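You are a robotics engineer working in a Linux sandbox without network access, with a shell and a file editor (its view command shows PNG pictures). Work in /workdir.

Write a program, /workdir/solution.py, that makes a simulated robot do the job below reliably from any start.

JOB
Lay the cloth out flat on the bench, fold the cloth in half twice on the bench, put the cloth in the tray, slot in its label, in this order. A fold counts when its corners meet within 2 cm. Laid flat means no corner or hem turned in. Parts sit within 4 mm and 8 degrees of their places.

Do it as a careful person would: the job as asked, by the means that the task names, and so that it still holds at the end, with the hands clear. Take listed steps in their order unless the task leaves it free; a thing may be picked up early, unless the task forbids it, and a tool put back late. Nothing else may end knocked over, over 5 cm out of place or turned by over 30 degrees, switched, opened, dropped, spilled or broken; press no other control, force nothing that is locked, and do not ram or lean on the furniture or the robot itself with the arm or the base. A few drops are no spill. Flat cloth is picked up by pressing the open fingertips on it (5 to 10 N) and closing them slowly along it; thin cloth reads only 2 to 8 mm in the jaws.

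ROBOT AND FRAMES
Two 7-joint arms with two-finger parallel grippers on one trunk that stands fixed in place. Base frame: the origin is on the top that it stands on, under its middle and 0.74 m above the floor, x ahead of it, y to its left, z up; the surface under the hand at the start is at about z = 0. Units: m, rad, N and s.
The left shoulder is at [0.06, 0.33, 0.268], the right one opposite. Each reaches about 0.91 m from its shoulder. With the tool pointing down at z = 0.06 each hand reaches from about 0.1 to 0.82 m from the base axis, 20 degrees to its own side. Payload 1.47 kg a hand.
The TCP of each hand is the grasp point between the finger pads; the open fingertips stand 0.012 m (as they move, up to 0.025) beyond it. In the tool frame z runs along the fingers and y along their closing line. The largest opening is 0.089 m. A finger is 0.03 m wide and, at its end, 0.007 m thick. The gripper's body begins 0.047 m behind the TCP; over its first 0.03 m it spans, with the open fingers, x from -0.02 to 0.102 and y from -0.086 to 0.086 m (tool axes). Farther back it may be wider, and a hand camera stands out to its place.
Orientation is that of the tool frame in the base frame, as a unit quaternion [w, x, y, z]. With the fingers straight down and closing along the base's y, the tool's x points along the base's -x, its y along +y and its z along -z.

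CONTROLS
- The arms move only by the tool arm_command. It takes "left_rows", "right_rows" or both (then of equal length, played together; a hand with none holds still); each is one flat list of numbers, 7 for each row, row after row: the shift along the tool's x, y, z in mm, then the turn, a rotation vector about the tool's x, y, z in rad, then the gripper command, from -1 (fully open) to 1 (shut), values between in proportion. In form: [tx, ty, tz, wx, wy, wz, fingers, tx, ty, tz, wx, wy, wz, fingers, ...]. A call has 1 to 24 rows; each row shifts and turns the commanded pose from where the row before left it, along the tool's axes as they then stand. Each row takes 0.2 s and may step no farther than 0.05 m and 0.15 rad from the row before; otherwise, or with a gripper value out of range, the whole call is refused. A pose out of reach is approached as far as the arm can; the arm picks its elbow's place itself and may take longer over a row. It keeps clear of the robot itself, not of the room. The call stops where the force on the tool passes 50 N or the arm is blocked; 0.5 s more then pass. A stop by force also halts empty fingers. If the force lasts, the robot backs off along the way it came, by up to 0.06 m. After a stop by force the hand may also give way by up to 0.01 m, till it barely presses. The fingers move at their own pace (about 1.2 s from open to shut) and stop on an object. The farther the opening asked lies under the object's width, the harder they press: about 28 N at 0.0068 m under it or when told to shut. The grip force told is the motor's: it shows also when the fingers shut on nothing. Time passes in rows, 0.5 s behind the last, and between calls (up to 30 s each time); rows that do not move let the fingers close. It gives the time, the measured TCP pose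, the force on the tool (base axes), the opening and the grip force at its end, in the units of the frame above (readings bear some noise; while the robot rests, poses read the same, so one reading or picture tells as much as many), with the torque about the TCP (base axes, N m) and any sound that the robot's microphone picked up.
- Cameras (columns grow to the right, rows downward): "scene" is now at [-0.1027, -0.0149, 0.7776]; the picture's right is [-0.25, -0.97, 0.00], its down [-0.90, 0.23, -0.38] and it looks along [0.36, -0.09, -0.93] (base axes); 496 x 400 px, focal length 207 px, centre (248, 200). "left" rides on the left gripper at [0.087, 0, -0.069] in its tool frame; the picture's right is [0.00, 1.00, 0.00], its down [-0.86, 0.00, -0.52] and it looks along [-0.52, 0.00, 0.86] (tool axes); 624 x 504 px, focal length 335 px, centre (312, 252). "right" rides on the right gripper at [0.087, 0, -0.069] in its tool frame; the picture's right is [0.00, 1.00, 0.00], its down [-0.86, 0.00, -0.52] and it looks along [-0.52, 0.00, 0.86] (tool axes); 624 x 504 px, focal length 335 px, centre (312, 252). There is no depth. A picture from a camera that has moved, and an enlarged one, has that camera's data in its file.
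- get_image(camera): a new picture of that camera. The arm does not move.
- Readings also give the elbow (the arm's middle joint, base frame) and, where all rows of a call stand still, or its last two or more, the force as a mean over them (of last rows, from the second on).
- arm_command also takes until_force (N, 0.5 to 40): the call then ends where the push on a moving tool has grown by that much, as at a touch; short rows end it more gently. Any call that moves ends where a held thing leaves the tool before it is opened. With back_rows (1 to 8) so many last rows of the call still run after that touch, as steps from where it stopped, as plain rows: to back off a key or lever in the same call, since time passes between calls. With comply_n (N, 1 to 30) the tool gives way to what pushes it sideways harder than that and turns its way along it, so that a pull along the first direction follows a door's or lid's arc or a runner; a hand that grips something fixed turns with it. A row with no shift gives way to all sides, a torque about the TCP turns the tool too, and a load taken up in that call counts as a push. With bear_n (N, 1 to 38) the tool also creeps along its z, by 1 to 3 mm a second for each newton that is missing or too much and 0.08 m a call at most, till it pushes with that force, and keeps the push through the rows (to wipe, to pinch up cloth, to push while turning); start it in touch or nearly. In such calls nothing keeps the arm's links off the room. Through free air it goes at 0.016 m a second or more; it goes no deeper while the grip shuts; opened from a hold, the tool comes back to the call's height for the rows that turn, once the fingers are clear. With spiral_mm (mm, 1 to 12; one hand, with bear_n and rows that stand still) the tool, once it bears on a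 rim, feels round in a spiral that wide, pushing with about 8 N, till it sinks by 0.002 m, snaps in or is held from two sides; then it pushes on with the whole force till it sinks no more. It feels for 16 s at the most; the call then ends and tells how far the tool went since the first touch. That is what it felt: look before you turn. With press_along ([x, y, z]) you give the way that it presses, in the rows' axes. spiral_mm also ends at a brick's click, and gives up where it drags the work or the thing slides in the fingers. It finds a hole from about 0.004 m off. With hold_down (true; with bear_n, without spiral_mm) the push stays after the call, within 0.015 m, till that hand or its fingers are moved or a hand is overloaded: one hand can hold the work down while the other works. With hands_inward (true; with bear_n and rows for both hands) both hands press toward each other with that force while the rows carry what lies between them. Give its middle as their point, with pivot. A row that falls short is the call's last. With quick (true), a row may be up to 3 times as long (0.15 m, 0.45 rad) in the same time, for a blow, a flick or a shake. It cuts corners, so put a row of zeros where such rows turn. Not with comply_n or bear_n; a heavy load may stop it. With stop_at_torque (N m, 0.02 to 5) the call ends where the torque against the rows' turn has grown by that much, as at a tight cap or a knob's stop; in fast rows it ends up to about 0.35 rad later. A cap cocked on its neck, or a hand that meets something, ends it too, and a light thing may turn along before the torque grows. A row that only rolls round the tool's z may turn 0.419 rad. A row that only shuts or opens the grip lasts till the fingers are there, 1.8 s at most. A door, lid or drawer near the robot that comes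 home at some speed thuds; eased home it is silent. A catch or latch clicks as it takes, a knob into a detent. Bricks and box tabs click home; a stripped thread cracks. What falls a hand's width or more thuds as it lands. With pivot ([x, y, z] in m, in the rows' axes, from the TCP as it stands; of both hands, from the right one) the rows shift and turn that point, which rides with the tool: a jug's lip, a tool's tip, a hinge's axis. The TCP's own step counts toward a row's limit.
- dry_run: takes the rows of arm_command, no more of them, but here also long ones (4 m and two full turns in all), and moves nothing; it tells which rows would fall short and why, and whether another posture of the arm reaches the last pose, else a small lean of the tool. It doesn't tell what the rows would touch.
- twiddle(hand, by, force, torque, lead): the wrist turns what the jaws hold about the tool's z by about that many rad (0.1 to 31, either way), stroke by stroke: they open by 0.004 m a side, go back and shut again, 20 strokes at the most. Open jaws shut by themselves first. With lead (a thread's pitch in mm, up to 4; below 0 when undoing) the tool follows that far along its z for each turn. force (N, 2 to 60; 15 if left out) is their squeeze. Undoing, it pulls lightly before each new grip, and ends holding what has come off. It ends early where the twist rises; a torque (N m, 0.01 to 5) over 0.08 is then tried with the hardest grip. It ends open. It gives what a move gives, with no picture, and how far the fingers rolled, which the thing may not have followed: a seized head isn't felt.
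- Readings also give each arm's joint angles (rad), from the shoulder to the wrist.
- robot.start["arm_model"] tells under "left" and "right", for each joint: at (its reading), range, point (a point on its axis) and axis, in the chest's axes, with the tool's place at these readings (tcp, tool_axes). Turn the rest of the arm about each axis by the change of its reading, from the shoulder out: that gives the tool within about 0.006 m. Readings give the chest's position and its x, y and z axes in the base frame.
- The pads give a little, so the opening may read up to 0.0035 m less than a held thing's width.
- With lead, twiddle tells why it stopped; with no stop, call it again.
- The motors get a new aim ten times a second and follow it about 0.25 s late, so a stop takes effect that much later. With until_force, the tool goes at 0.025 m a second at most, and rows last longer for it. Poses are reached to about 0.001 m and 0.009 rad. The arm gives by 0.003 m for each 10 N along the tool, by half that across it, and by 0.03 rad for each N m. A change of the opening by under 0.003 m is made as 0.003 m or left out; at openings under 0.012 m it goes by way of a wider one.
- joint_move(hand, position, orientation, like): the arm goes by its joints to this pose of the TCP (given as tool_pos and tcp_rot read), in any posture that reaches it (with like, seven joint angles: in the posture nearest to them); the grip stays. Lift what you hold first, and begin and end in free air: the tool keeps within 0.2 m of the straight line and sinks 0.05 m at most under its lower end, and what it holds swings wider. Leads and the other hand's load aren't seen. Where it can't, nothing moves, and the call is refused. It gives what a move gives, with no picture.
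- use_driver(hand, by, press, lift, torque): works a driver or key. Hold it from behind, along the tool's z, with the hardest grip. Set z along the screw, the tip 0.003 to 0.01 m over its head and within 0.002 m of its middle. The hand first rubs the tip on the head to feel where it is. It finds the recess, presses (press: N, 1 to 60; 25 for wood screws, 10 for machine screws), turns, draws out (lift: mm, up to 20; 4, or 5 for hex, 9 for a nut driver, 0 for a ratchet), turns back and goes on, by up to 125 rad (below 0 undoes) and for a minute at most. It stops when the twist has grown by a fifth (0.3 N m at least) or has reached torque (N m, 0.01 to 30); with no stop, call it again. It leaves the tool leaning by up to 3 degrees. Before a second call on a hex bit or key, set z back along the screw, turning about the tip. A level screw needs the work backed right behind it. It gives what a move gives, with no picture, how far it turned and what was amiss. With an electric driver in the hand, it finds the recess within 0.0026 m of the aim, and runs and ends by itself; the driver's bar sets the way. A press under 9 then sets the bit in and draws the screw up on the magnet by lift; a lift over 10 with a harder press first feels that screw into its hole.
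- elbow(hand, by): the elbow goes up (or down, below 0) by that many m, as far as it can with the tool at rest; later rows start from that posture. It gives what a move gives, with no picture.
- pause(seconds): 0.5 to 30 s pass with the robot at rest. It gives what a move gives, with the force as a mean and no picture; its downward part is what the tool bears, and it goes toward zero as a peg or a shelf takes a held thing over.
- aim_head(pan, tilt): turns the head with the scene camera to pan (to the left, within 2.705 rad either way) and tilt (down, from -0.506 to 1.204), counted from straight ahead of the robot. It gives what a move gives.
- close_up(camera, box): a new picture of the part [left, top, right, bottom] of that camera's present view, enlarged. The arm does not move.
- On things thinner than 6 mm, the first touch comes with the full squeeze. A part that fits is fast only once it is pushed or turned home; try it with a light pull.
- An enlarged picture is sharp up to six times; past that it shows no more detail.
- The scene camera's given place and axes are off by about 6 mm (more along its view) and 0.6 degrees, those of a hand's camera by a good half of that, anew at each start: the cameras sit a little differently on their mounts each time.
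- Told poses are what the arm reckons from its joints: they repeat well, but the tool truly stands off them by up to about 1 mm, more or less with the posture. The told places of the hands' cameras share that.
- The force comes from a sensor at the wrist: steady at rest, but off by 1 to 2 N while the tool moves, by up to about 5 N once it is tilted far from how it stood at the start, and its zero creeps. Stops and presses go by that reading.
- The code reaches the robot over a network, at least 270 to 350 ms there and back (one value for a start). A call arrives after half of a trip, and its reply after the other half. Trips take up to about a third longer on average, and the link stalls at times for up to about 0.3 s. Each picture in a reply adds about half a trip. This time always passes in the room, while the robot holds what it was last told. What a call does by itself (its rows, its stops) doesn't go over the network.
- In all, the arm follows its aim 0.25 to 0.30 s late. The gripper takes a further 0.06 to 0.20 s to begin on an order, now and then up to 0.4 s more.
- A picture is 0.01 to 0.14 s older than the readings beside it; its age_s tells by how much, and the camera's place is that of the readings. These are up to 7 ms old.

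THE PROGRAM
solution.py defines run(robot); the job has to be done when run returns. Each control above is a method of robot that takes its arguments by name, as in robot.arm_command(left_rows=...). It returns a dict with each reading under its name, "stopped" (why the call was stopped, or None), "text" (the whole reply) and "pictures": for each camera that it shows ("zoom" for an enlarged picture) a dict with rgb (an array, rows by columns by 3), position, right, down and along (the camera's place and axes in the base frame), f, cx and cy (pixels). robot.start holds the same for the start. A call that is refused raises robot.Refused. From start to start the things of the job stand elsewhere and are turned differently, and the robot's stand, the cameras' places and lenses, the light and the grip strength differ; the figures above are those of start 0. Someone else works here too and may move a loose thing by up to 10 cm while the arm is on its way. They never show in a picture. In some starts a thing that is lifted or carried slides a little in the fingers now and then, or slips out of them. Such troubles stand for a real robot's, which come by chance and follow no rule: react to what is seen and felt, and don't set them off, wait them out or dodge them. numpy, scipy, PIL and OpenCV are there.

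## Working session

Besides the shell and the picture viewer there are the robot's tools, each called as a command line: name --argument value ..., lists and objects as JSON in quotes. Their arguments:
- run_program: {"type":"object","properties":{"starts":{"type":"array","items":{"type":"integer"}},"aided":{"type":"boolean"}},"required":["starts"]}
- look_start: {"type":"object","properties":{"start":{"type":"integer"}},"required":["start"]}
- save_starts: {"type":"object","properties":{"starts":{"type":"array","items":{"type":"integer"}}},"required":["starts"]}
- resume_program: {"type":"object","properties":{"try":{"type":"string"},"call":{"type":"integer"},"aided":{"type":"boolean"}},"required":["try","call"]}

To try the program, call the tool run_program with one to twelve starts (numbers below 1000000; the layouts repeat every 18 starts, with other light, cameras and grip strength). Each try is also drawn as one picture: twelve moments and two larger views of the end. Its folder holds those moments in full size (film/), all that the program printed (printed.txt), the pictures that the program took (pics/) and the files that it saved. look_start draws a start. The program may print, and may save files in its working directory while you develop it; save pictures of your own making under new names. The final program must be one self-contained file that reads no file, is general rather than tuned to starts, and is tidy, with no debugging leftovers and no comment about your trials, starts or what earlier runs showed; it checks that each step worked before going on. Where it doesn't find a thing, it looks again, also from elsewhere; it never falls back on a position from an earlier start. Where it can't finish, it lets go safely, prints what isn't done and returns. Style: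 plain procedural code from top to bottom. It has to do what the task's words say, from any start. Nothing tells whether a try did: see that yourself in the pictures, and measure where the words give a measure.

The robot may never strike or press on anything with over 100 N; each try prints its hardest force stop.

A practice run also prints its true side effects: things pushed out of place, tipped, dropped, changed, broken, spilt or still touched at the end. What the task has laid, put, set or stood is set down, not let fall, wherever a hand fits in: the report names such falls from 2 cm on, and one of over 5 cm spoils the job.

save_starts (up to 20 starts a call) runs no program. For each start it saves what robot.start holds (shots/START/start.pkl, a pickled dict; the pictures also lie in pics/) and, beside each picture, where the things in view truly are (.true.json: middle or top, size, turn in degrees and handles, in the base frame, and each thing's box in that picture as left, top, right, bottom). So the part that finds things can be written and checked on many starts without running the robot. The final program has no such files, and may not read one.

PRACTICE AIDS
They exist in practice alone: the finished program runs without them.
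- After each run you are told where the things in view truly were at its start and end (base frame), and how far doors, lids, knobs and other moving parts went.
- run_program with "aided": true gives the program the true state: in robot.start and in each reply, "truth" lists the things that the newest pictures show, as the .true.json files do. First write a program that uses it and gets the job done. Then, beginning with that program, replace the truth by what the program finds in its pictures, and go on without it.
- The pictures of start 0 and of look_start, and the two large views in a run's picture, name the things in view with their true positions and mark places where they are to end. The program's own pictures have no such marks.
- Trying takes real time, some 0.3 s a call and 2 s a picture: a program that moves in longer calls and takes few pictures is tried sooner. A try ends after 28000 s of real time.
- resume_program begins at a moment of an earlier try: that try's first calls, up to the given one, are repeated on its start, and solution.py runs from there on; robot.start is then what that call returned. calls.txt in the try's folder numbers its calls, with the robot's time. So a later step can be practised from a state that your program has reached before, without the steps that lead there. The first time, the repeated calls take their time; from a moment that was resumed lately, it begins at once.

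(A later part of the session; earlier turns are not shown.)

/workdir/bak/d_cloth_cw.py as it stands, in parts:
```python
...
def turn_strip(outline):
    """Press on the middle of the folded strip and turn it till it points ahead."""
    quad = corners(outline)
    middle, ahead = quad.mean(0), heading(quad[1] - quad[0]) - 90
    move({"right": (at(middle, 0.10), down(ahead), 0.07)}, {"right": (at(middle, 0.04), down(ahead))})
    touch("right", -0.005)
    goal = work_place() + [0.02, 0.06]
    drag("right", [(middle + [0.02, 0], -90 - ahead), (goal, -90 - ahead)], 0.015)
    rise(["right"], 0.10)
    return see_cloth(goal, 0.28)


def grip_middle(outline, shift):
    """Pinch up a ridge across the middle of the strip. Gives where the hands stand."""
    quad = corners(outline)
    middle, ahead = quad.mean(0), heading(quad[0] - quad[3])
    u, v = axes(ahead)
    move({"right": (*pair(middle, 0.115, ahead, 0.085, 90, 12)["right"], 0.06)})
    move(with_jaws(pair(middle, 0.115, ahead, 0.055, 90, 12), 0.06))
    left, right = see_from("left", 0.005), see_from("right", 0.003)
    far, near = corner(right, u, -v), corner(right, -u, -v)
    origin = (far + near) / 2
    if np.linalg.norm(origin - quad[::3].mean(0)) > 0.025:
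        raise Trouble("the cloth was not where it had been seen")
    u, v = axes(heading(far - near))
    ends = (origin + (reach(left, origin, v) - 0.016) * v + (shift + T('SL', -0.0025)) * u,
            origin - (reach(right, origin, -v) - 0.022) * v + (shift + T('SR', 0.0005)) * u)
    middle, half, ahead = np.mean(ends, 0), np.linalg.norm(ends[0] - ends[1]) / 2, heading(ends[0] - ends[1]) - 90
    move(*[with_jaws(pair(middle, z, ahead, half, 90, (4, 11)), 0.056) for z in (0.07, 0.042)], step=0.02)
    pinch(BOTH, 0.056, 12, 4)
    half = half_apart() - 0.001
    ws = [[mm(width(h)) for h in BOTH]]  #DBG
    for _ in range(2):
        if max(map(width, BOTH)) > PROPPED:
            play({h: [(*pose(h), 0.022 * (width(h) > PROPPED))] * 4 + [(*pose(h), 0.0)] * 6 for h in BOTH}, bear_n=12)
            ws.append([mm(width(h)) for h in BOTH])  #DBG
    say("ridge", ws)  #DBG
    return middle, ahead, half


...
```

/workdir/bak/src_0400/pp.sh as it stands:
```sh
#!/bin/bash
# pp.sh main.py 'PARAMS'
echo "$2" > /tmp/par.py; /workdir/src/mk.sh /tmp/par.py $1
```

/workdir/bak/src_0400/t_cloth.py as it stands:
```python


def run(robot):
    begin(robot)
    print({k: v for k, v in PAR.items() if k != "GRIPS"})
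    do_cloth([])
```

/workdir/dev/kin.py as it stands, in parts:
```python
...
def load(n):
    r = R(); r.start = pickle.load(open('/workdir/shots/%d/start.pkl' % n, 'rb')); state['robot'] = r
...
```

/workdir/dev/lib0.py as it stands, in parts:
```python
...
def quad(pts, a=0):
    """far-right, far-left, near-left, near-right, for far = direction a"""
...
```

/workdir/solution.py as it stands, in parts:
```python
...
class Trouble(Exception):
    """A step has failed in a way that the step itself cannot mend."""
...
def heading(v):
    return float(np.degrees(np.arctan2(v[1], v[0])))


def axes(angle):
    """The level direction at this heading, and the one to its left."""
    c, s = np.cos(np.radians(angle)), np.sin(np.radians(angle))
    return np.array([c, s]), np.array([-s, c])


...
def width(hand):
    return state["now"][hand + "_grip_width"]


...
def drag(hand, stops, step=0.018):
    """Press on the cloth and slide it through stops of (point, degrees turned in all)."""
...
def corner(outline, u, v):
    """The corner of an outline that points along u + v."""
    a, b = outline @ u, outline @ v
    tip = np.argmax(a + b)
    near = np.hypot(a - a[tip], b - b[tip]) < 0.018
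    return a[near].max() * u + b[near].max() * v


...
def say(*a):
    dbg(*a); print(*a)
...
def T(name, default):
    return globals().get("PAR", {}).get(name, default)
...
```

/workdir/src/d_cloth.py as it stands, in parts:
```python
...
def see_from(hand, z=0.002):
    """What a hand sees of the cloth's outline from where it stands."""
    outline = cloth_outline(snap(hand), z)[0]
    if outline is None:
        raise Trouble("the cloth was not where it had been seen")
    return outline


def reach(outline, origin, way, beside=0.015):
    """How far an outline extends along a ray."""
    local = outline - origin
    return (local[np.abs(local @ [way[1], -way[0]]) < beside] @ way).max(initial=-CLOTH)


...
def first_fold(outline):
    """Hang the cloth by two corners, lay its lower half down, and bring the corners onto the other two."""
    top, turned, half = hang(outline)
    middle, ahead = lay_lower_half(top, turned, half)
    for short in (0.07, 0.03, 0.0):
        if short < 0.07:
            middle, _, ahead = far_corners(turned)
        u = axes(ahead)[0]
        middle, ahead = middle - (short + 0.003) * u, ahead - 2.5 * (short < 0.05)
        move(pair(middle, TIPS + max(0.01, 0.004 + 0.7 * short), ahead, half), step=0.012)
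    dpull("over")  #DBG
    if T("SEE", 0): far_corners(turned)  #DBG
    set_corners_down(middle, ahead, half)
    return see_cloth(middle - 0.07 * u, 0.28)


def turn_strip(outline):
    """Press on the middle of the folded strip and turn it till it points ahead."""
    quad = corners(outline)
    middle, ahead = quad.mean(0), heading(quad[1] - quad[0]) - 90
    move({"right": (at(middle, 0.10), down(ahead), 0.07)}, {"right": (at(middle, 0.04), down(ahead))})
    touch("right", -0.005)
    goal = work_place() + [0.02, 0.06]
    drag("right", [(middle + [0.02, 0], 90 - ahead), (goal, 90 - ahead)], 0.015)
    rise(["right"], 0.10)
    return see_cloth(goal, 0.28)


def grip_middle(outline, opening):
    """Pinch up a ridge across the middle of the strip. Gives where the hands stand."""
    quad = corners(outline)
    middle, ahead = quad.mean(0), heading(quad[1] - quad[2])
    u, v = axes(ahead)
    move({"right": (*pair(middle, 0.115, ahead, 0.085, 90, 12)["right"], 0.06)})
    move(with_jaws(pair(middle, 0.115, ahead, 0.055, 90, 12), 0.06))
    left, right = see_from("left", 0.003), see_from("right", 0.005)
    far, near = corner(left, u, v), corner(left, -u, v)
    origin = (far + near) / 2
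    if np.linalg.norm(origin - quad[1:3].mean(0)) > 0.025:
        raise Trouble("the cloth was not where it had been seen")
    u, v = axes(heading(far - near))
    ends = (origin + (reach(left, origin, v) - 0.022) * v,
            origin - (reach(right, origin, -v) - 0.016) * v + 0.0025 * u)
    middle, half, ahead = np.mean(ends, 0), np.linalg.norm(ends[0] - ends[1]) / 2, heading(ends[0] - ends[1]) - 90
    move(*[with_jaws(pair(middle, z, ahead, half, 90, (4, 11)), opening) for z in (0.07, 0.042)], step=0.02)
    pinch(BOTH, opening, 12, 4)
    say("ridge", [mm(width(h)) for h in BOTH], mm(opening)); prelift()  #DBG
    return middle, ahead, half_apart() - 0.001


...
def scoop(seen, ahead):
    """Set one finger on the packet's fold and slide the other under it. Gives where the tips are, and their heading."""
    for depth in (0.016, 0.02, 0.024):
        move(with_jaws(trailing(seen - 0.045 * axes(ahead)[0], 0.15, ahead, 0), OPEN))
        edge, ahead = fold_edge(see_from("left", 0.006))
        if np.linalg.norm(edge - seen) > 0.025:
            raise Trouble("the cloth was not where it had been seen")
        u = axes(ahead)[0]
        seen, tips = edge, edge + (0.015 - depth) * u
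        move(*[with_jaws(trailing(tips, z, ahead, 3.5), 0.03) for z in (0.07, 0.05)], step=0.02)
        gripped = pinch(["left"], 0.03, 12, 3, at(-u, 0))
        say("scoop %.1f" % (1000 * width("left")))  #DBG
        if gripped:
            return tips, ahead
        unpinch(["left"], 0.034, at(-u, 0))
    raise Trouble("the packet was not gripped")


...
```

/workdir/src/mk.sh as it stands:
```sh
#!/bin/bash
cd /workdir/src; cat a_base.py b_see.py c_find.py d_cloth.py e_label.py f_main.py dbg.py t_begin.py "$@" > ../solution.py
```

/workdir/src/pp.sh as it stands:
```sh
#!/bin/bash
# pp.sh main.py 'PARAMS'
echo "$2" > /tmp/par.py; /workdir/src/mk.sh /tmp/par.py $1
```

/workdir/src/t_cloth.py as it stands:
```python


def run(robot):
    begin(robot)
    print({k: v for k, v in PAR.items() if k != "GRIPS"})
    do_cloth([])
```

```bash
cd /workdir/runs; cat ../src/t_s3.py | cut -c1-200; for n in $(seq 169 205); do d=$(ls -d ${n}_* 2>/dev/null | head -1); [ -z "$d" ] && continue; echo "$n x$(ls -d ${n}_* | wc -l) $(grep -h 'PAR *=' $d/solution.py | cut -c1-220)"; done
```

```text
def side(tag, u):
    if tag in T("PICS", ()):
        v = snap("right"); p = pose("left")[0]
        dzoom("right", v, p - at(0.04 * u, 0.03), 260)
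        pack(tag, u, "right")
def lead(tips, z, way, lean):
    return {"left": (at(tips + TIPS * np.sin(np.radians(lean)) * axes(way)[0], z), down(way, lean))}
def run(robot):
    resume(robot); print(PAR)
    if T("PICS", ()): swing_to("right", np.array([0.25, -0.36, 0.12]), down(-120, 42))
    v = snap("left"); C = tquad().mean(0)
    seen = C + 0.145 * axes(LANDING)[0] - 0.065 * axes(LANDING)[1]
    move(with_jaws(lead(seen - 0.04 * axes(LANDING)[0], 0.15, LANDING, 0), OPEN))
    edge, ahead = fold_edge(see_from("left", 0.006)); u, v = axes(ahead)
    W, F, D, L = T("W", 0.04), T("F", 12), T("D", 0.013), T("L", 0)
    tips = edge - D * u + T("LAT", 0.0) * v
    move(*[with_jaws(lead(tips, z, ahead, 0), W) for z in (0.07, 0.05)], step=0.02)
    pinch(["left"], W, F, 3)
    say("scoop %.1f" % (1000 * width("left")))
    side("closed", u)
    move(lead(tips, 0.05, ahead, L / 4), step=0.012); u, v = axes(90)
    tray = state["tray"][:2] + T("LAT", 0.0) * v
    move(*[lead(tray + forth * u, z, 90, L * s) for forth, z, s in ((-0.17, 0.135, 1), (-0.03, 0.15, 1))], step=0.012); side("up", u)
    move(*[lead(tray + forth * u, z, 90, L * s) for forth, z, s in ((-0.015, 0.12, 1), (0.035, 0.08, 0.5), (0.06, 0.055, 0))], step=0.012)
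    side("down", u)
    touch("left", 0.014)
    unpinch(["left"], W + T("MORE", 0.004))
    pack("in tray", u)
169 x1 PAR=dict()
170 x1 PAR=dict()
171 x4 PAR=dict()
172 x1 PAR=dict(SEE=1)
173 x1 PAR=dict(SEE=1)
174 x1 PAR=dict(SEE=1)
175 x4 PAR=dict()
176 x1 PAR=dict(N=4, PICS=1)
177 x1 PAR=dict(N=4, PICS=1)
178 x1 PAR=dict(N=4, PICS=1)
179 x1 PAR=dict(N=3,PICS=1,V=[dict(W0=0.03,DEPTH=0.016,T0=3.5,SV=-0.04)])
180 x4 PAR=dict(F1U=0.002,PICS=1)
181 x4 PAR=dict(F1U=0.005,F1V=-0.001)
182 x1 PAR=dict(V=[("base",dict(HANG=1,PROBE=(1,1,1))),("base",dict(HANG=1)),("tilt15",dict(TILT=15,PATH=((0.16,0.175),(0.145,0.14),(0.06,0.095),(0.022,0.065),(0.0,0.048)))),("trail",dict(PATH=((0.20,0.175),(0.19,0.14),(0.11,0.
183 x1 PAR=dict(V=[("t65",dict(PROBE=(3,),PATH=((0.16,0.175,42),(0.14,0.135,55),(0.06,0.10,65),(0.02,0.085,65),(0.005,0.06,48),(0.0,0.044,42)))),("t65b",dict(PROBE=(3,),PATH=((0.16,0.175,42),(0.14,0.135,55),(0.05,0.11,65),(0.0,
184 x1 PAR=dict(PRE=1,SL=-0.004)
185 x1 PAR=dict(PRE=1,SL=-0.004)
186 x1 PAR=dict(PRE=1,SL=-0.004)
187 x6 PAR=dict(F1U=0.005,F1V=-0.001,PRE=1,SL=0.001)
188 x2 PAR=dict(F1V=-0.002,SL=0.0,LV=[("low",dict(PATH=B+((0.0,0.036,30),))),("long",dict(PATH=B+((0.0,0.044),(-0.04,0.044)))),("lowearly",dict(PATH=((0.16,0.175),(0.15,0.135),(0.10,0.075),(0.06,0.044),(0.0,0.044)))),("back",di
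189 x4 PAR=dict(PEEK=1)
190 x1 PAR=dict(V=[dict(EF=8,EC=8),dict(EF=8,EC=3),dict(EF=12,EC=12),dict(EF=8,EC=8),dict(EF=8,EC=3),dict(EF=12,EC=12)])
191 x1 PAR=dict(V=[dict(W=[[w]*3 for w in (0.086,0.083,0.080,0.077,0.074)]), dict(N=2), dict(pos=0.8), dict(lean=-10), dict(lean=-25), dict(lean=-40), dict(yaw=4), dict(W=[[0.0855]*3+[0.0825]*3+[0.0795]*4])])
192 x1 PAR=dict(D=[(0.135,-0.03,0.14),(-0.135,0.0,0.14),(0.0,0.0,0.15)])
193 x5 PAR=dict(LTRIES=4, CTRIES=8)
194 x1 PAR=dict(V=[dict(w=0.064),dict(w=0.068,SMO=0.003),dict(w=0.060),dict(w=0.064,s=0.003),dict(w=0.068,s=-0.003),dict(w=0.064,s=-0.003),dict(w=0.068,s=0.003)])
195 x5 PAR=dict()
196 x1 PAR=dict()
197 x1 PAR=dict(D=0.03,W=0.044,TILT=2.5,PICS=("pressed","closed","up"))
198 x1 PAR=dict(D=0.016,W=0.03,BACK=1.3,PICS=("pressed","closed","up"))
199 x1 PAR=dict(D=0.03,W=0.044,TILT=2.5,PICS=("pressed","closed","up"))
200 x1 PAR=dict(D=0.016,W=0.03,BACK=1.3,PICS=("pressed","closed","up"))
201 x1 PAR=dict(PICS=("closed","up","down"))
202 x1 PAR=dict(Q=1,LAT=0.028,MORE=-0.004)
203 x1 PAR=dict(Q=1,LAT=0.01,W=0.076,MORE=-0.004)
204 x8 import os; OP=(0.063,0.067)[os.urandom(1)[0]%2]; PAR=dict(F1V=0.001,GRIPS=((0,OP),(0,0.067),(0.001,0.06),(-0.001,0.067)))
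205 x1 PAR=dict(PICS=("closed","up","down"))
```

```bash
cd /workdir/runs; for n in $(seq 60 168); do d=$(ls -d ${n}_* 0${n}_* 2>/dev/null | head -1); [ -z "$d" ] && continue; p=$(grep -h '^PAR *=' $d/solution.py | grep -E 'DEPTH|W0|EDGE' | cut -c1-260); [ -n "$p" ] && echo "$n $p"; done; python3 -c "
import json,glob
t=json.load(open(sorted(glob.glob('/workdir/shots/*/pics/*scene*.true.json')+glob.glob('/workdir/pics/*scene*.true.json')+glob.glob('/workdir/shots/*/*scene*.true.json'))[0]))
for x in (t['things'] if isinstance(t,dict) else t): print({k:v for k,v in x.items() if k in ('name','top','centre','size')})"
```

```text
63 PAR=dict(W0=0.085)
64 PAR=dict(W0=0.085)
65 PAR=dict(W0=0.085)
66 PAR=dict(W0=0.06, INL=-0.005, INR=0.018, LEANS=(-2, 12), SHIFT=0.005)
67 PAR=dict(W0=0.06, INL=-0.005, INR=0.018, LEANS=(-2, 12), SHIFT=0.005)
68 PAR=dict(W0=0.06, INL=-0.005, INR=0.018, LEANS=(-2, 12), SHIFT=0.005)
69 PAR=dict(W0=0.06, INL=0.018, INR=0.016, LEANS=(12, 12), SHIFT=0.001)
70 PAR=dict(W0=0.06, INL=0.018, INR=0.016, LEANS=(12, 12), SHIFT=0.001)
71 PAR=dict(W0=0.06, INL=0.018, INR=0.016, LEANS=(12, 12), SHIFT=0.001)
72 PAR=dict(W0=0.06, INL=0.018, INR=0.016, LEANS=(12, 12), SHIFT=0.001)
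73 PAR=dict(W0=0.06, INL=0.022, INR=0.016, LEANS=(4, 12), SHIFT=0.001, F=16, TENSION=-0.001)
74 PAR=dict(W0=0.06, INL=0.022, INR=0.016, LEANS=(4, 12), SHIFT=0.001, F=16, TENSION=-0.001)
75 PAR=dict(W0=0.06, INL=0.022, INR=0.016, LEANS=(4, 12), SHIFT=0.001, F=16, TENSION=-0.001)
76 PAR=dict(W0=0.06, INL=0.022, INR=0.016, LEANS=(4, 12), SHIFT=0.001, F=16, TENSION=-0.001)
79 PAR=dict(W0=0.054, BACK=0.038, INL=0.024, F=12)
94 PAR=dict(W0=0.026, DEPTH=0.018, TILT=12, F=12)
95 PAR=dict(W0=0.06, DEPTH=0.05, TILT=6, F=16)
122 PAR=dict(W0=0.056,DEPTH=0.047,T0=3)
123 PAR=dict(W0=0.056,DEPTH=0.047,T0=3)
156 PAR=dict(W0=0.03, DEPTH=0.016, T0=3.5, PATH=((-0.17, 0.135, -10), (-0.03, 0.145, -15), (-0.015, 0.12, -15), (0.04, 0.08, -5), (0.067, 0.05, 0)))
157 PAR=dict(W0=0.03, DEPTH=0.016, T0=3.5, PATH=((-0.17, 0.135, -10), (-0.03, 0.145, -15), (-0.015, 0.12, -15), (0.04, 0.08, -5), (0.067, 0.05, 0)))
158 PAR=dict(W0=0.03, DEPTH=0.016, T0=3.5, PATH=((-0.17, 0.135, -10), (-0.03, 0.145, -15), (-0.015, 0.12, -15), (0.04, 0.08, -5), (0.067, 0.05, 0)))
159 PAR=dict(W0=0.03, DEPTH=0.016, T0=3.5, PATH=((-0.17, 0.135, -10), (-0.03, 0.145, -15), (-0.015, 0.12, -15), (0.04, 0.08, -5), (0.067, 0.05, 0)))
160 PAR=dict(W0=0.03, DEPTH=0.016, T0=3.5, PATH=((-0.17, 0.135, -10), (-0.03, 0.145, -15), (-0.015, 0.12, -15), (0.04, 0.08, -5), (0.067, 0.05, 0)))
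161 PAR=dict(W0=0.03, DEPTH=0.018, BACK=1.4, T0=3.5, PATH=((-0.17, 0.14, -20), (-0.03, 0.155, -25), (-0.015, 0.12, -20), (0.04, 0.08, -5), (0.067, 0.05, 0)))
162 PAR=dict(W0=0.03, DEPTH=0.018, BACK=1.4, T0=3.5, PATH=((-0.17, 0.14, -20), (-0.03, 0.155, -25), (-0.015, 0.12, -20), (0.04, 0.08, -5), (0.067, 0.05, 0)))
{'name': 'cloth', 'centre': [0.198, -0.669, 0.006]}
{'name': 'bench', 'top': [0.225, -0.22, 0.0], 'size': [1.28, 0.81]}
{'name': 'tray', 'top': [0.38, 0.01, 0.014], 'size': [0.208, 0.208]}
{'name': 'label card', 'centre': [0.55, -0.03, 0.035], 'size': [0.082, 0.053, 0.002]}
{'name': 'tray', 'centre': [0.38, 0.01, 0.037], 'size': [0.224, 0.225, 0.056]}
{'name': 'fabric project board', 'centre': [0.42, 0.01, 0.012], 'size': [0.245, 0.33, 0.023]}
```

```bash
cd /workdir/src; cp d_cloth.py /workdir/bak/d_cloth_0430.py; python3 - <<'E'
s=open('d_cloth.py').read()
s=s.replace('''    drag("right", [(middle + [0.02, 0], 90 - ahead), (goal, 90 - ahead)], 0.015)
''','''    drag("right", [(middle + [0.02, 0], -90 - ahead), (goal, -90 - ahead)], 0.015)
''')
s=s.replace('"""Press on the middle of the folded strip and turn it till it points ahead."""','"""Press on the middle of the folded strip and turn it till it points ahead, with its fold on the left."""')
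i=s.index('    left, right = see_from("left", 0.003)'); j=s.index('    middle, half, ahead = np.mean(ends')
s=s[:i]+'''    left, right = see_from("left", 0.005), see_from("right", 0.003)
    far, near = corner(right, u, -v), corner(right, -u, -v)
    origin = (far + near) / 2
    if np.linalg.norm(origin - quad[[0, 3]].mean(0)) > 0.025:
        raise Trouble("the cloth was not where it had been seen")
    u, v = axes(heading(far - near))
    ends = (origin + (reach(left, origin, v) - 0.016) * v - 0.0025 * u, origin - (reach(right, origin, -v) - 0.022) * v)
'''+s[j:]
s=s.replace("(4, 11)","(11, 4)").replace("(8, 14)","(14, 8)")
s=s.replace("for depth in (0.016, 0.02, 0.024):","for depth in T('DEPTHS', (0.016, 0.02, 0.024)):")
s=s.replace('''say("scoop %.1f" % (1000 * width("left")))''','''say("scoop %.1f" % (1000 * width("left")), depth)''')
s=s.replace("middle - (short + 0.003) * u, ahead","middle - (short + 0.003) * u + T('F1V', 0.0) * axes(ahead)[1], ahead")
open('d_cloth.py','w').write(s)
E
./pp.sh t_cloth.py 'import os; R=os.urandom(4); PAR=dict(CTRIES=6, F1V=-0.001, DEPTHS=((0.010,0.013,0.016,0.02),(0.013,0.016,0.02))[R[0]%2])'; python3 -c "import ast;ast.parse(open('/workdir/solution.py').read())"
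```

```text
(no output)
```

run_program --starts '[175,176,177,178,179,180,181,182,184,185,186,187]' --aided true

```text
start 175: the program ran to its end; ended at 202 s after 90 calls; force stops 0; side effects: none; picture: runs/213_start175/film.png
truly, at the start (base frame, m): cloth middle [0.228, -0.731, 0.006], its own corners [[0.337, -0.863, 0.003], [0.387, -0.66, 0.005], [0.101, -0.62, 0.001], [0.08, -0.756, 0.001]], 60% lying open; bench top [0.225, -0.22, 0.0], turned 90.0 degrees; tray top [0.38, 0.01, 0.014], turned 90.0 degrees; label card middle [0.55, -0.03, 0.035], turned 90.0 degrees; tray middle [0.38, 0.01, 0.037], turned 90.0 degrees; fabric project board middle [0.42, 0.01, 0.012], turned 90.0 degrees
truly, at the end (base frame, m): cloth middle [0.378, 0.016, 0.018], its own corners [[0.45, -0.057, 0.017], [0.446, -0.047, 0.015], [0.451, -0.058, 0.015], [0.445, -0.057, 0.016]], 26% lying open; bench top [0.225, -0.22, 0.0], turned 90.0 degrees; tray top [0.38, 0.01, 0.014], turned 90.0 degrees; label card middle [0.55, -0.03, 0.035], turned 90.0 degrees; tray middle [0.38, 0.01, 0.037], turned 90.0 degrees; fabric project board middle [0.42, 0.01, 0.012], turned 90.0 degrees
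{'CTRIES': 6, 'F1V': -0.001, 'DEPTHS': (0.01, 0.013, 0.016, 0.02)}
strip      top-bottom (ahead, left): right [3, -2] left [-8, -3] len [286, 287] top 14
ridge [3, 3] 56
packet   al [-5, 9, -3, -1] lat [1, 0, -4, 3] | outer 14 inner -2 gap 4 rot 4 m -5 MAX 14 top 23
scoop 3.5 0.01
in tray  al [-2, 8, -3, -2] lat [-2, 2, -3, 3] | outer 10 inner -1 gap 5 rot 1 m -10 MAX 12 top 37
in tray? [[75, -66], [78, 76], [-77, 78], [-80, -71]] [143, 155, 149, 155] 0.0209

start 176: the program ran to its end; ended at 195 s after 88 calls; force stops 0; side effects: none; picture: runs/213_start176/film.png
truly, at the start (base frame, m): cloth middle [0.193, -0.7, 0.006], its own corners [[0.328, -0.806, 0.003], [0.333, -0.597, 0.005], [0.043, -0.617, 0.001], [0.054, -0.755, 0.001]], 59% lying open; bench top [0.225, -0.22, 0.0], turned 90.0 degrees; tray top [0.38, 0.01, 0.014], turned 90.0 degrees; label card middle [0.55, -0.03, 0.035], turned 90.0 degrees; tray middle [0.38, 0.01, 0.037], turned 90.0 degrees; fabric project board middle [0.42, 0.01, 0.012], turned 90.0 degrees
truly, at the end (base frame, m): cloth middle [0.376, 0.007, 0.018], its own corners [[0.456, -0.061, 0.015], [0.432, -0.053, 0.015], [0.421, -0.082, 0.015], [0.428, -0.087, 0.017]], 30% lying open; bench top [0.225, -0.22, 0.0], turned 90.0 degrees; tray top [0.38, 0.01, 0.014], turned 90.0 degrees; label card middle [0.55, -0.03, 0.035], turned 90.0 degrees; tray middle [0.38, 0.01, 0.037], turned 90.0 degrees; fabric project board middle [0.42, 0.01, 0.012], turned 90.0 degrees
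{'CTRIES': 6, 'F1V': -0.001, 'DEPTHS': (0.01, 0.013, 0.016, 0.02)}
strip      top-bottom (ahead, left): right [4, -6] left [-6, -1] len [287, 282] top 14
ridge [3, 3] 56
packet   al [-4, 10, -3, -3] lat [-5, 5, 1, 0] | outer 14 inner -0 gap 6 rot -5 m -9 MAX 17 top 38
scoop 1.6 0.01
in tray  al [10, 18, -11, -16] lat [-22, 2, 13, 6] | outer 8 inner 5 gap 27 rot -15 m -17 MAX 41 top 37
in tray? [[52, -95], [64, 72], [-70, 80], [-82, -77]] [168, 135, 158, 135] 0.0227

start 177: the program ran to its end; ended at 198 s after 87 calls; force stops 0; side effects: none; picture: runs/213_start177/film.png
truly, at the start (base frame, m): cloth middle [0.222, -0.624, 0.006], its own corners [[0.36, -0.726, 0.003], [0.36, -0.518, 0.005], [0.071, -0.545, 0.001], [0.084, -0.682, 0.001]], 60% lying open; bench top [0.225, -0.22, 0.0], turned 90.0 degrees; tray top [0.38, 0.01, 0.014], turned 90.0 degrees; label card middle [0.55, -0.03, 0.035], turned 90.0 degrees; tray middle [0.38, 0.01, 0.037], turned 90.0 degrees; fabric project board middle [0.42, 0.01, 0.012], turned 90.0 degrees
truly, at the end (base frame, m): cloth middle [0.373, 0.008, 0.017], its own corners [[0.45, -0.051, 0.017], [0.439, -0.056, 0.015], [0.438, -0.076, 0.015], [0.433, -0.073, 0.018]], 28% lying open; bench top [0.225, -0.22, 0.0], turned 90.0 degrees; tray top [0.38, 0.01, 0.014], turned 90.0 degrees; label card middle [0.55, -0.03, 0.035], turned 90.0 degrees; tray middle [0.38, 0.01, 0.037], turned 90.0 degrees; fabric project board middle [0.42, 0.01, 0.012], turned 90.0 degrees
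{'CTRIES': 6, 'F1V': -0.001, 'DEPTHS': (0.013, 0.016, 0.02)}
strip      top-bottom (ahead, left): right [4, -4] left [-8, -2] len [286, 284] top 14
ridge [3, 5] 56
packet   al [-3, 8, -4, -1] lat [1, 1, -4, 3] | outer 11 inner -2 gap 5 rot 3 m -6 MAX 13 top 21
scoop 2.0 0.013
in tray  al [13, 8, -12, -9] lat [-10, 1, 2, 7] | outer -5 inner -3 gap 21 rot -3 m -16 MAX 28 top 35
in tray? [[61, -84], [83, 57], [-78, 77], [-84, -72]] [143, 162, 149, 145] 0.0217

start 178: the program ran to its end; ended at 256 s after 115 calls; force stops 0; side effects: none; picture: runs/213_start178/film.png
truly, at the start (base frame, m): cloth middle [0.205, -0.676, 0.006], its own corners [[0.342, -0.778, 0.003], [0.343, -0.57, 0.005], [0.054, -0.597, 0.001], [0.067, -0.734, 0.001]], 59% lying open; bench top [0.225, -0.22, 0.0], turned 90.0 degrees; tray top [0.38, 0.01, 0.014], turned 90.0 degrees; label card middle [0.55, -0.03, 0.035], turned 90.0 degrees; tray middle [0.38, 0.01, 0.037], turned 90.0 degrees; fabric project board middle [0.42, 0.01, 0.012], turned 90.0 degrees
truly, at the end (base frame, m): cloth middle [0.374, 0.005, 0.018], its own corners [[0.451, -0.056, 0.016], [0.435, -0.063, 0.015], [0.426, -0.088, 0.015], [0.425, -0.083, 0.017]], 28% lying open; bench top [0.225, -0.22, 0.0], turned 90.0 degrees; tray top [0.38, 0.01, 0.014], turned 90.0 degrees; label card middle [0.55, -0.03, 0.035], turned 90.0 degrees; tray middle [0.38, 0.01, 0.037], turned 90.0 degrees; fabric project board middle [0.42, 0.01, 0.012], turned 90.0 degrees
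{'CTRIES': 6, 'F1V': -0.001, 'DEPTHS': (0.013, 0.016, 0.02)}
strip      top-bottom (ahead, left): right [3, -7] left [-3, -6] len [284, 283] top 13
ridge [3, 9] 56
ridge [3, 3] 60
packet   al [-5, 14, -5, -4] lat [1, -4, 0, 3] | outer 19 inner -2 gap 9 rot 4 m 1 MAX 19 top 29
scoop 0.0 0.013
scoop 2.0 0.016
in tray  al [16, 9, -15, -10] lat [-17, -1, 8, 9] | outer -7 inner -5 gap 26 rot -8 m -17 MAX 41 top 46
in tray? [[51, -95], [84, 45], [-78, 75], [-92, -68]] [145, 164, 143, 145] 0.0220

start 179: the program crashed; ended at 199 s after 89 calls; force stops 0; side effects: none; picture: runs/213_start179/film.png
truly, at the start (base frame, m): cloth middle [0.229, -0.706, 0.006], its own corners [[0.383, -0.78, 0.003], [0.343, -0.575, 0.005], [0.065, -0.658, 0.001], [0.105, -0.789, 0.001]], 59% lying open; bench top [0.225, -0.22, 0.0], turned 90.0 degrees; tray top [0.38, 0.01, 0.014], turned 90.0 degrees; label card middle [0.55, -0.03, 0.035], turned 90.0 degrees; tray middle [0.38, 0.01, 0.037], turned 90.0 degrees; fabric project board middle [0.42, 0.01, 0.012], turned 90.0 degrees
truly, at the end (base frame, m): cloth middle [0.368, -0.306, 0.004], its own corners [[0.403, -0.404, 0.002], [0.401, -0.39, 0.001], [0.403, -0.402, 0.001], [0.399, -0.402, 0.001]], 27% lying open; bench top [0.225, -0.22, 0.0], turned 90.0 degrees; tray top [0.38, 0.01, 0.014], turned 90.0 degrees; label card middle [0.55, -0.03, 0.035], turned 90.0 degrees; tray middle [0.38, 0.01, 0.037], turned 90.0 degrees; fabric project board middle [0.42, 0.01, 0.012], turned 90.0 degrees
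{'CTRIES': 6, 'F1V': -0.001, 'DEPTHS': (0.013, 0.016, 0.02)}
strip      top-bottom (ahead, left): right [3, -5] left [-8, -3] len [283, 281] top 14
ridge [3, 4] 56
packet   al [-5, 10, -1, -4] lat [-2, 4, -3, 2] | outer 15 inner 2 gap 5 rot -1 m -10 MAX 16 top 38
scoop 4.3 0.013
Trying again: the left hand did not get there (stopped in row 5 (left hand): the held thing left the tool; the commanded pose is now the measured one).
Traceback (most recent call last):
  File "solution.py", line 1272, in run
    do_cloth([])
    ~~~~~~~~^^^^
  File "solution.py", line 1094, in do_cloth
    raise Trouble("the cloth did not take the shape that it should")
<run_path>.Trouble: the cloth did not take the shape that it should

start 180: the program crashed; ended at 405 s after 170 calls; force stops 0; side effects: none; picture: runs/213_start180/film.png
truly, at the start (base frame, m): cloth middle [0.198, -0.669, 0.006], its own corners [[0.308, -0.799, 0.003], [0.356, -0.597, 0.005], [0.068, -0.557, 0.001], [0.05, -0.694, 0.001]], 60% lying open; bench top [0.225, -0.22, 0.0], turned 90.0 degrees; tray top [0.38, 0.01, 0.014], turned 90.0 degrees; label card middle [0.55, -0.03, 0.035], turned 90.0 degrees; tray middle [0.38, 0.01, 0.037], turned 90.0 degrees; fabric project board middle [0.42, 0.01, 0.012], turned 90.0 degrees
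truly, at the end (base frame, m): cloth middle [0.362, -0.081, 0.025], its own corners [[0.424, -0.147, 0.003], [0.43, -0.127, 0.001], [0.424, -0.15, 0.001], [0.405, -0.153, 0.001]], 23% lying open; bench top [0.225, -0.22, 0.0], turned 90.0 degrees; tray top [0.38, 0.01, 0.014], turned 90.0 degrees; label card middle [0.55, -0.03, 0.035], turned 90.0 degrees; tray middle [0.38, 0.01, 0.037], turned 90.0 degrees; fabric project board middle [0.42, 0.01, 0.012], turned 90.0 degrees
{'CTRIES': 6, 'F1V': -0.001, 'DEPTHS': (0.01, 0.013, 0.016, 0.02)}
strip      top-bottom (ahead, left): right [4, -7] left [-5, -2] len [288, 283] top 13
ridge [3, 9] 56
ridge [8, 3] 60
ridge [7, 4] 58
ridge [8, 5] 62
ridge [3, 3] 66
packet   al [-11, 18, 1, -8] lat [7, -9, -8, 10] | outer 29 inner 8 gap 7 rot 17 m -2 MAX 33 top 23
scoop 0.0 0.01
scoop 0.0 0.013
scoop 1.2 0.016
Trying again: the left hand did not get there (stopped in row 7 (left hand): the held thing left the tool; the commanded pose is now the measured one).
Traceback (most recent call last):
  File "solution.py", line 1272, in run
    do_cloth([])
    ~~~~~~~~^^^^
  File "solution.py", line 1094, in do_cloth
    raise Trouble("the cloth did not take the shape that it should")
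<run_path>.Trouble: the cloth did not take the shape that it should

start 181: the program ran to its end; ended at 343 s after 150 calls; force stops 0; side effects: none; picture: runs/213_start181/film.png
truly, at the start (base frame, m): cloth middle [0.209, -0.663, 0.006], its own corners [[0.367, -0.728, 0.003], [0.316, -0.526, 0.005], [0.043, -0.624, 0.001], [0.09, -0.754, 0.001]], 60% lying open; bench top [0.225, -0.22, 0.0], turned 90.0 degrees; tray top [0.38, 0.01, 0.014], turned 90.0 degrees; label card middle [0.55, -0.03, 0.035], turned 90.0 degrees; tray middle [0.38, 0.01, 0.037], turned 90.0 degrees; fabric project board middle [0.42, 0.01, 0.012], turned 90.0 degrees
truly, at the end (base frame, m): cloth middle [0.381, 0.02, 0.017], its own corners [[0.457, -0.049, 0.017], [0.451, -0.039, 0.015], [0.453, -0.053, 0.015], [0.453, -0.05, 0.016]], 27% lying open; bench top [0.225, -0.22, 0.0], turned 90.0 degrees; tray top [0.38, 0.01, 0.014], turned 90.0 degrees; label card middle [0.55, -0.03, 0.035], turned 90.0 degrees; tray middle [0.38, 0.01, 0.037], turned 90.0 degrees; fabric project board middle [0.42, 0.01, 0.012], turned 90.0 degrees
{'CTRIES': 6, 'F1V': -0.001, 'DEPTHS': (0.013, 0.016, 0.02)}
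strip      top-bottom (ahead, left): right [4, -7] left [-7, -3] len [282, 278] top 14
ridge [3, 8] 56
ridge [2, 9] 60
ridge [7, 8] 58
ridge [4, 3] 62
packet   al [-5, 16, -7, -4] lat [-3, 1, 2, 0] | outer 20 inner -3 gap 11 rot -3 m -2 MAX 23 top 21
scoop 0.5 0.013
scoop 0.7 0.016
scoop 3.6 0.02
in tray  al [-1, 9, -5, -2] lat [-3, 2, 1, 1] | outer 10 inner -3 gap 7 rot -3 m -6 MAX 14 top 36
in tray? [[78, -62], [81, 82], [-80, 79], [-70, -70]] [144, 161, 149, 148] 0.0210

start 182: the program ran to its end; ended at 206 s after 89 calls; force stops 0; side effects: none; picture: runs/213_start182/film.png
truly, at the start (base frame, m): cloth middle [0.197, -0.636, 0.006], its own corners [[0.326, -0.749, 0.003], [0.343, -0.542, 0.005], [0.053, -0.545, 0.001], [0.055, -0.684, 0.001]], 59% lying open; bench top [0.225, -0.22, 0.0], turned 90.0 degrees; tray top [0.38, 0.01, 0.014], turned 90.0 degrees; label card middle [0.55, -0.03, 0.035], turned 90.0 degrees; tray middle [0.38, 0.01, 0.037], turned 90.0 degrees; fabric project board middle [0.42, 0.01, 0.012], turned 90.0 degrees
truly, at the end (base frame, m): cloth middle [0.369, 0.003, 0.018], its own corners [[0.437, -0.069, 0.017], [0.428, -0.068, 0.015], [0.427, -0.083, 0.015], [0.423, -0.079, 0.016]], 26% lying open; bench top [0.225, -0.22, 0.0], turned 90.0 degrees; tray top [0.38, 0.01, 0.014], turned 90.0 degrees; label card middle [0.55, -0.03, 0.035], turned 90.0 degrees; tray middle [0.38, 0.01, 0.037], turned 90.0 degrees; fabric project board middle [0.42, 0.01, 0.012], turned 90.0 degrees
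{'CTRIES': 6, 'F1V': -0.001, 'DEPTHS': (0.01, 0.013, 0.016, 0.02)}
strip      top-bottom (ahead, left): right [4, -7] left [-7, -2] len [288, 283] top 13
ridge [3, 3] 56
packet   al [-3, 6, -2, 0] lat [0, 2, -2, 1] | outer 9 inner -2 gap 3 rot 1 m -5 MAX 9 top 30
scoop 2.0 0.01
in tray  al [6, 7, -8, -4] lat [-8, 1, 2, 6] | outer 1 inner -4 gap 13 rot -2 m -13 MAX 17 top 50
in tray? [[55, -91], [76, 55], [-78, 74], [-94, -68]] [148, 155, 143, 151] 0.0205

start 184: the program ran to its end; ended at 200 s after 87 calls; force stops 0; side effects: none; picture: runs/213_start184/film.png
truly, at the start (base frame, m): cloth middle [0.213, -0.71, 0.006], its own corners [[0.334, -0.832, 0.003], [0.365, -0.625, 0.005], [0.075, -0.61, 0.001], [0.068, -0.747, 0.001]], 59% lying open; bench top [0.225, -0.22, 0.0], turned 90.0 degrees; tray top [0.38, 0.01, 0.014], turned 90.0 degrees; label card middle [0.55, -0.03, 0.035], turned 90.0 degrees; tray middle [0.38, 0.01, 0.037], turned 90.0 degrees; fabric project board middle [0.42, 0.01, 0.012], turned 90.0 degrees
truly, at the end (base frame, m): cloth middle [0.377, 0.008, 0.018], its own corners [[0.448, -0.057, 0.018], [0.447, -0.056, 0.015], [0.447, -0.076, 0.015], [0.432, -0.07, 0.019]], 28% lying open; bench top [0.225, -0.22, 0.0], turned 90.0 degrees; tray top [0.38, 0.01, 0.014], turned 90.0 degrees; label card middle [0.55, -0.03, 0.035], turned 90.0 degrees; tray middle [0.38, 0.01, 0.037], turned 90.0 degrees; fabric project board middle [0.42, 0.01, 0.012], turned 90.0 degrees
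{'CTRIES': 6, 'F1V': -0.001, 'DEPTHS': (0.01, 0.013, 0.016, 0.02)}
strip      top-bottom (ahead, left): right [2, -6] left [-6, -3] len [286, 282] top 14
ridge [3, 3] 56
packet   al [-5, 11, -4, -2] lat [7, -7, -9, 9] | outer 16 inner -2 gap 6 rot 16 m -5 MAX 21 top 22
scoop 2.0 0.01
in tray  al [8, 9, -11, -5] lat [-5, -4, -3, 12] | outer 1 inner -6 gap 16 rot 7 m -16 MAX 21 top 35
in tray? [[69, -84], [81, 65], [-77, 77], [-83, -71]] [150, 158, 148, 153] 0.0221

start 185: the program ran to its end; ended at 211 s after 90 calls; force stops 0; side effects: none; picture: runs/213_start185/film.png
truly, at the start (base frame, m): cloth middle [0.219, -0.745, 0.006], its own corners [[0.356, -0.848, 0.003], [0.358, -0.639, 0.005], [0.068, -0.665, 0.001], [0.081, -0.803, 0.001]], 60% lying open; bench top [0.225, -0.22, 0.0], turned 90.0 degrees; tray top [0.38, 0.01, 0.014], turned 90.0 degrees; label card middle [0.55, -0.03, 0.035], turned 90.0 degrees; fabric project board middle [0.42, 0.01, 0.012], turned 90.0 degrees; tray middle [0.38, 0.01, 0.037], turned 90.0 degrees
truly, at the end (base frame, m): cloth middle [0.374, 0.008, 0.017], its own corners [[0.451, -0.052, 0.017], [0.439, -0.057, 0.015], [0.444, -0.075, 0.015], [0.434, -0.074, 0.018]], 28% lying open; bench top [0.225, -0.22, 0.0], turned 90.0 degrees; tray top [0.38, 0.01, 0.014], turned 90.0 degrees; label card middle [0.55, -0.03, 0.035], turned 90.0 degrees; tray middle [0.38, 0.01, 0.037], turned 90.0 degrees; fabric project board middle [0.42, 0.01, 0.012], turned 90.0 degrees
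{'CTRIES': 6, 'F1V': -0.001, 'DEPTHS': (0.01, 0.013, 0.016, 0.02)}
strip      top-bottom (ahead, left): right [3, -4] left [-8, -4] len [280, 280] top 14
ridge [3, 4] 56
packet   al [-2, 7, -3, -1] lat [1, 2, -7, 5] | outer 9 inner -2 gap 5 rot 6 m -13 MAX 14 top 23
scoop 2.2 0.01
in tray  al [13, 7, -10, -10] lat [-9, 3, -2, 8] | outer -5 inner -1 gap 20 rot -1 m -22 MAX 28 top 36
in tray? [[66, -83], [80, 58], [-81, 76], [-83, -73]] [142, 163, 149, 149] 0.0218

start 186: the program ran to its end; ended at 195 s after 87 calls; force stops 0; side effects: none; picture: runs/213_start186/film.png
truly, at the start (base frame, m): cloth middle [0.229, -0.733, 0.006], its own corners [[0.345, -0.859, 0.003], [0.385, -0.655, 0.005], [0.096, -0.626, 0.001], [0.083, -0.764, 0.001]], 60% lying open; bench top [0.225, -0.22, 0.0], turned 90.0 degrees; tray top [0.38, 0.01, 0.014], turned 90.0 degrees; label card middle [0.55, -0.03, 0.035], turned 90.0 degrees; tray middle [0.38, 0.01, 0.037], turned 90.0 degrees; fabric project board middle [0.42, 0.01, 0.012], turned 90.0 degrees
truly, at the end (base frame, m): cloth middle [0.377, 0.009, 0.018], its own corners [[0.457, -0.051, 0.016], [0.441, -0.056, 0.015], [0.439, -0.078, 0.015], [0.431, -0.074, 0.017]], 28% lying open; bench top [0.225, -0.22, 0.0], turned 90.0 degrees; tray top [0.38, 0.01, 0.014], turned 90.0 degrees; label card middle [0.55, -0.03, 0.035], turned 90.0 degrees; tray middle [0.38, 0.01, 0.037], turned 90.0 degrees; fabric project board middle [0.42, 0.01, 0.012], turned 90.0 degrees
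{'CTRIES': 6, 'F1V': -0.001, 'DEPTHS': (0.013, 0.016, 0.02)}
strip      top-bottom (ahead, left): right [5, -8] left [-6, -2] len [285, 278] top 14
ridge [3, 3] 56
packet   al [-3, 9, -5, -1] lat [-2, -1, -2, 5] | outer 13 inner -4 gap 6 rot 3 m -9 MAX 15 top 23
scoop 2.0 0.013
in tray  al [14, 9, -13, -9] lat [-15, 1, 3, 11] | outer -5 inner -4 gap 23 rot -4 m -24 MAX 35 top 35
in tray? [[63, -85], [84, 57], [-73, 80], [-82, -70]] [143, 159, 150, 146] 0.0215

start 187: the program ran to its end; ended at 204 s after 90 calls; force stops 0; side effects: none; picture: runs/213_start187/film.png
truly, at the start (base frame, m): cloth middle [0.292, -0.7, 0.006], its own corners [[0.433, -0.796, 0.003], [0.425, -0.588, 0.005], [0.137, -0.628, 0.001], [0.157, -0.765, 0.001]], 59% lying open; bench top [0.225, -0.22, 0.0], turned 90.0 degrees; tray top [0.38, 0.01, 0.014], turned 90.0 degrees; label card middle [0.55, -0.03, 0.035], turned 90.0 degrees; tray middle [0.38, 0.01, 0.037], turned 90.0 degrees; fabric project board middle [0.42, 0.01, 0.012], turned 90.0 degrees
truly, at the end (base frame, m): cloth middle [0.385, 0.007, 0.018], its own corners [[0.473, -0.042, 0.017], [0.459, -0.045, 0.015], [0.462, -0.067, 0.015], [0.458, -0.06, 0.017]], 27% lying open; bench top [0.225, -0.22, 0.0], turned 90.0 degrees; tray top [0.38, 0.01, 0.014], turned 90.0 degrees; label card middle [0.55, -0.03, 0.035], turned 90.0 degrees; tray middle [0.38, 0.01, 0.037], turned 90.0 degrees; fabric project board middle [0.42, 0.01, 0.012], turned 90.0 degrees
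{'CTRIES': 6, 'F1V': -0.001, 'DEPTHS': (0.01, 0.013, 0.016, 0.02)}
strip      top-bottom (ahead, left): right [3, -6] left [-7, -5] len [283, 282] top 13
ridge [3, 3] 56
packet   al [-2, 8, -8, 2] lat [1, -1, -2, 3] | outer 10 inner -10 gap 6 rot 4 m -3 MAX 16 top 21
scoop 1.6 0.01
in tray  al [11, 9, -13, -6] lat [-10, 4, 1, 5] | outer -3 inner -7 gap 20 rot -5 m -18 MAX 27 top 34
in tray? [[85, -74], [79, 70], [-78, 62], [-62, -83]] [144, 157, 146, 147] 0.0213
```

```bash
cd /workdir/src; cp d_cloth.py /workdir/bak/d_cloth_mirror.py; cp /workdir/bak/d_cloth_0430.py d_cloth.py; cd ../runs; for d in 176_* 177_* 178_* 179_* 156_* 157_* 158_* 159_* 160_* 161_* 162_* 197_* 198_* 199_* 200_*; do echo "== $d $(grep -h '^PAR *=' $d/solution.py | cut -c1-90)"; grep -vE "^(\{|Trace|  File|    )" $d/printed.txt | cut -c1-140 | tail -8; done; cat /tmp/o.py
```

```text
== 176_start46 PAR=dict(N=4, PICS=1)
start     al [-3, -3, 3, 3] lat [-9, 2, 4, 3] max 15 top 27
<run_path>.Trouble: the left hand did not get there (out of reach)
== 177_start46 PAR=dict(N=4, PICS=1)
start     al [-3, -3, 3, 3] lat [-9, 2, 4, 3] max 15 top 27
<run_path>.Trouble: the left hand did not get there (out of reach)
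== 178_start46 PAR=dict(N=4, PICS=1)
 hang    along [3, 1, -6, 3] lat [5, -5, -6, 7] z [-5, 15, -7, -2] rot 12 max 23 top 197
w 4.6/2.8 al [13, -9, -1, -2] lat [-4, -4, 4, 4] max 22 top 42 | d [15, -6, -4, -5] [5, -6, 0, 1]
 hang    along [7, -3, -8, 5] lat [9, -8, -8, 7] z [-7, 21, -10, -5] rot 16 max 34 top 203
w 4.6/2.8 al [20, -13, -5, -2] lat [0, -9, 3, 7] max 34 top 40 | d [7, -4, -4, 1] [4, -5, -1, 3]
 hang    along [13, -6, -16, 9] lat [3, -2, -2, 0] z [-8, 22, -8, -6] rot 4 max 36 top 200
w 2.4/2.4 al [15, -17, -4, 7] lat [1, -13, 4, 9] max 34 top 39 | d [-5, -4, 1, 8] [1, -3, 1, 2]
 hang    along [11, -2, -12, 5] lat [5, -2, -6, 3] z [-5, 21, -10, -8] rot 8 max 33 top 201
w 3.5/2.8 al [18, -14, -6, 2] lat [3, -12, 2, 7] max 36 top 38 | d [4, 3, -2, -5] [3, 1, -2, -2]
== 179_start46 PAR=dict(N=3,PICS=1,V=[dict(W0=0.03,DEPTH=0.016,T0=3.5,SV=-0.04)])
start     al [-3, -3, 3, 3] lat [-9, 2, 4, 3] max 15 top 27
 hang    along [73, -7, -41, -25] lat [66, 35, -56, -46] z [14, 17, -15, -15] rot 20 max 169 top 191
w 2.1/2.1 al [10, -61, -42, 93] lat [28, -38, -42, 53] max 180 top 58 | d [13, -57, -45, 90] [37, -40, -47, 50]
<run_path>.Trouble: the cloth was not gripped
== 156_start41 PAR=dict(W0=0.03, DEPTH=0.016, T0=3.5, PATH=((-0.17, 0.135, -10), (-0.03, 0.145, -15), (-0
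scoop 3  along [2, 3, -5, -1] lat [5, -5, 1, -1] z [-2, 1, 1, -2] rot 4 max 10 top 28
in tray  along [-2, 8, -4, -1] lat [5, -4, 0, -2] z [-2, 1, 1, -1] rot 4 max 14 top 38
== 157_start40 PAR=dict(W0=0.03, DEPTH=0.016, T0=3.5, PATH=((-0.17, 0.135, -10), (-0.03, 0.145, -15), (-0
scoop 8  along [3, 9, -8, -3] lat [3, -9, 4, 1] z [-1, 3, -1, -1] rot 5 max 22 top 27
in tray  along [1, 8, -6, -4] lat [6, -9, 2, 2] z [-1, 2, 0, -1] rot 8 max 18 top 36
== 158_start45 PAR=dict(W0=0.03, DEPTH=0.016, T0=3.5, PATH=((-0.17, 0.135, -10), (-0.03, 0.145, -15), (-0
scoop 7  along [3, 1, -6, 2] lat [1, -1, 7, -6] z [-1, 1, 0, -1] rot -6 max 15 top 24
in tray  along [-1, 3, -2, -1] lat [4, -4, 5, -5] z [-1, 2, 1, -1] rot -1 max 9 top 37
== 159_start42 PAR=dict(W0=0.03, DEPTH=0.016, T0=3.5, PATH=((-0.17, 0.135, -10), (-0.03, 0.145, -15), (-0
scoop 8  along [6, -1, -6, 2] lat [6, -11, 3, 2] z [-1, 3, -1, -1] rot 8 max 18 top 38
in tray  along [3, 4, -7, -1] lat [6, -9, 2, 2] z [-1, 3, -1, -1] rot 7 max 15 top 42
== 160_start44 PAR=dict(W0=0.03, DEPTH=0.016, T0=3.5, PATH=((-0.17, 0.135, -10), (-0.03, 0.145, -15), (-0
scoop 4  along [5, -1, -6, 2] lat [0, 0, 7, -7] z [0, 2, 0, 0] rot -7 max 16 top 28
in tray  along [2, -2, 0, 0] lat [5, -6, 4, -4] z [-2, 1, 1, -1] rot 2 max 12 top 38
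== 161_start41 PAR=dict(W0=0.03, DEPTH=0.018, BACK=1.4, T0=3.5, PATH=((-0.17, 0.14, -20), (-0.03, 0.155, 
scoop 4  along [4, -1, -4, 2] lat [5, -6, 2, 0] z [-1, 2, 1, -1] rot 5 max 12 top 25
in tray  along [-2, 6, -3, -2] lat [4, -1, 1, -3] z [-2, 1, 1, -1] rot 1 max 10 top 38
== 162_start40 PAR=dict(W0=0.03, DEPTH=0.018, BACK=1.4, T0=3.5, PATH=((-0.17, 0.14, -20), (-0.03, 0.155, 
scoop 2  along [3, 6, -7, -2] lat [1, -7, 4, 1] z [-1, 3, -1, -1] rot 2 max 18 top 26
in tray  along [1, 21, -12, -11] lat [6, 1, -2, -4] z [-3, 0, 7, -3] rot 2 max 34 top 38
== 197_start78 PAR=dict(D=0.03,W=0.044,TILT=2.5,PICS=("pressed","closed","up"))
Refused: it found no way there; nothing moved
== 198_start78 PAR=dict(D=0.016,W=0.03,BACK=1.3,PICS=("pressed","closed","up"))
Refused: it found no way there; nothing moved
== 199_start78 PAR=dict(D=0.03,W=0.044,TILT=2.5,PICS=("pressed","closed","up"))
refused -140
pressed  al [3, 4, -5, -2] lat [2, -3, 3, -1] | outer 1 inner -3 gap 6 rot 0 m 9 MAX 10 top 22
scoop 2.8
closed   al [1, 10, -7, -3] lat [2, -4, 3, -1] | outer 9 inner -4 gap 11 rot 1 m 9 MAX 18 top 26
up       al [-1, 16, -9, -5] lat [1, 0, 1, -3] | outer 17 inner -4 gap 14 rot -1 m 5 MAX 25 top 33
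in tray  al [-6, 19, -8, -5] lat [2, 0, 0, -2] | outer 25 inner -3 gap 13 rot -0 m 4 MAX 27 top 38
== 200_start78 PAR=dict(D=0.016,W=0.03,BACK=1.3,PICS=("pressed","closed","up"))
refused -140
pressed  al [2, 4, -5, -2] lat [2, -4, 3, -1] | outer 2 inner -3 gap 6 rot 1 m 10 MAX 11 top 22
scoop 1.6
closed   al [2, 6, -5, -2] lat [2, -3, 3, -1] | outer 4 inner -3 gap 8 rot 0 m 9 MAX 13 top 22
<run_path>.Trouble: the left hand did not get there (stopped in row 3 (left hand): the held thing left the tool; the commanded pose is now t
import sys; sys.path.insert(0,'/workdir')
import solution as S, numpy as np, json, cv2, glob
from PIL import Image
S.state.update(now={"time":0},mount={c:np.zeros(6) for c in ("left","right","scene")})
S.dbg=lambda *a: print(*a)
for s in (112,115,113):
    f=sorted(glob.glob(f'/workdir/runs/206_start{s}/pics/*zoom.png'))[0]
    j=json.load(open(f[:-4]+'.json')); j['rgb']=np.array(Image.open(f).convert('RGB'))
    v=S.prepare(j,'left')
    for level in (0.15,0.25):
        found,nest=cv2.findContours((S.ink(v,15,0.0)>level).astype(np.uint8),cv2.RETR_CCOMP,cv2.CHAIN_APPROX_NONE)
        for k,r in enumerate(found):
            if len(r)>300:
                print(s,level,len(r),nest[0,k,3],np.round(cv2.minAreaRect((S.on_plane(v,r[:,0],0.02)*1000).astype(np.float32))[1]))
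    print(S.read_label(v) is not None)
    cv2.imwrite(f'/tmp/ink{s}.png',np.clip(S.ink(v,15,0.0)*800,0,255).astype(np.uint8))
```

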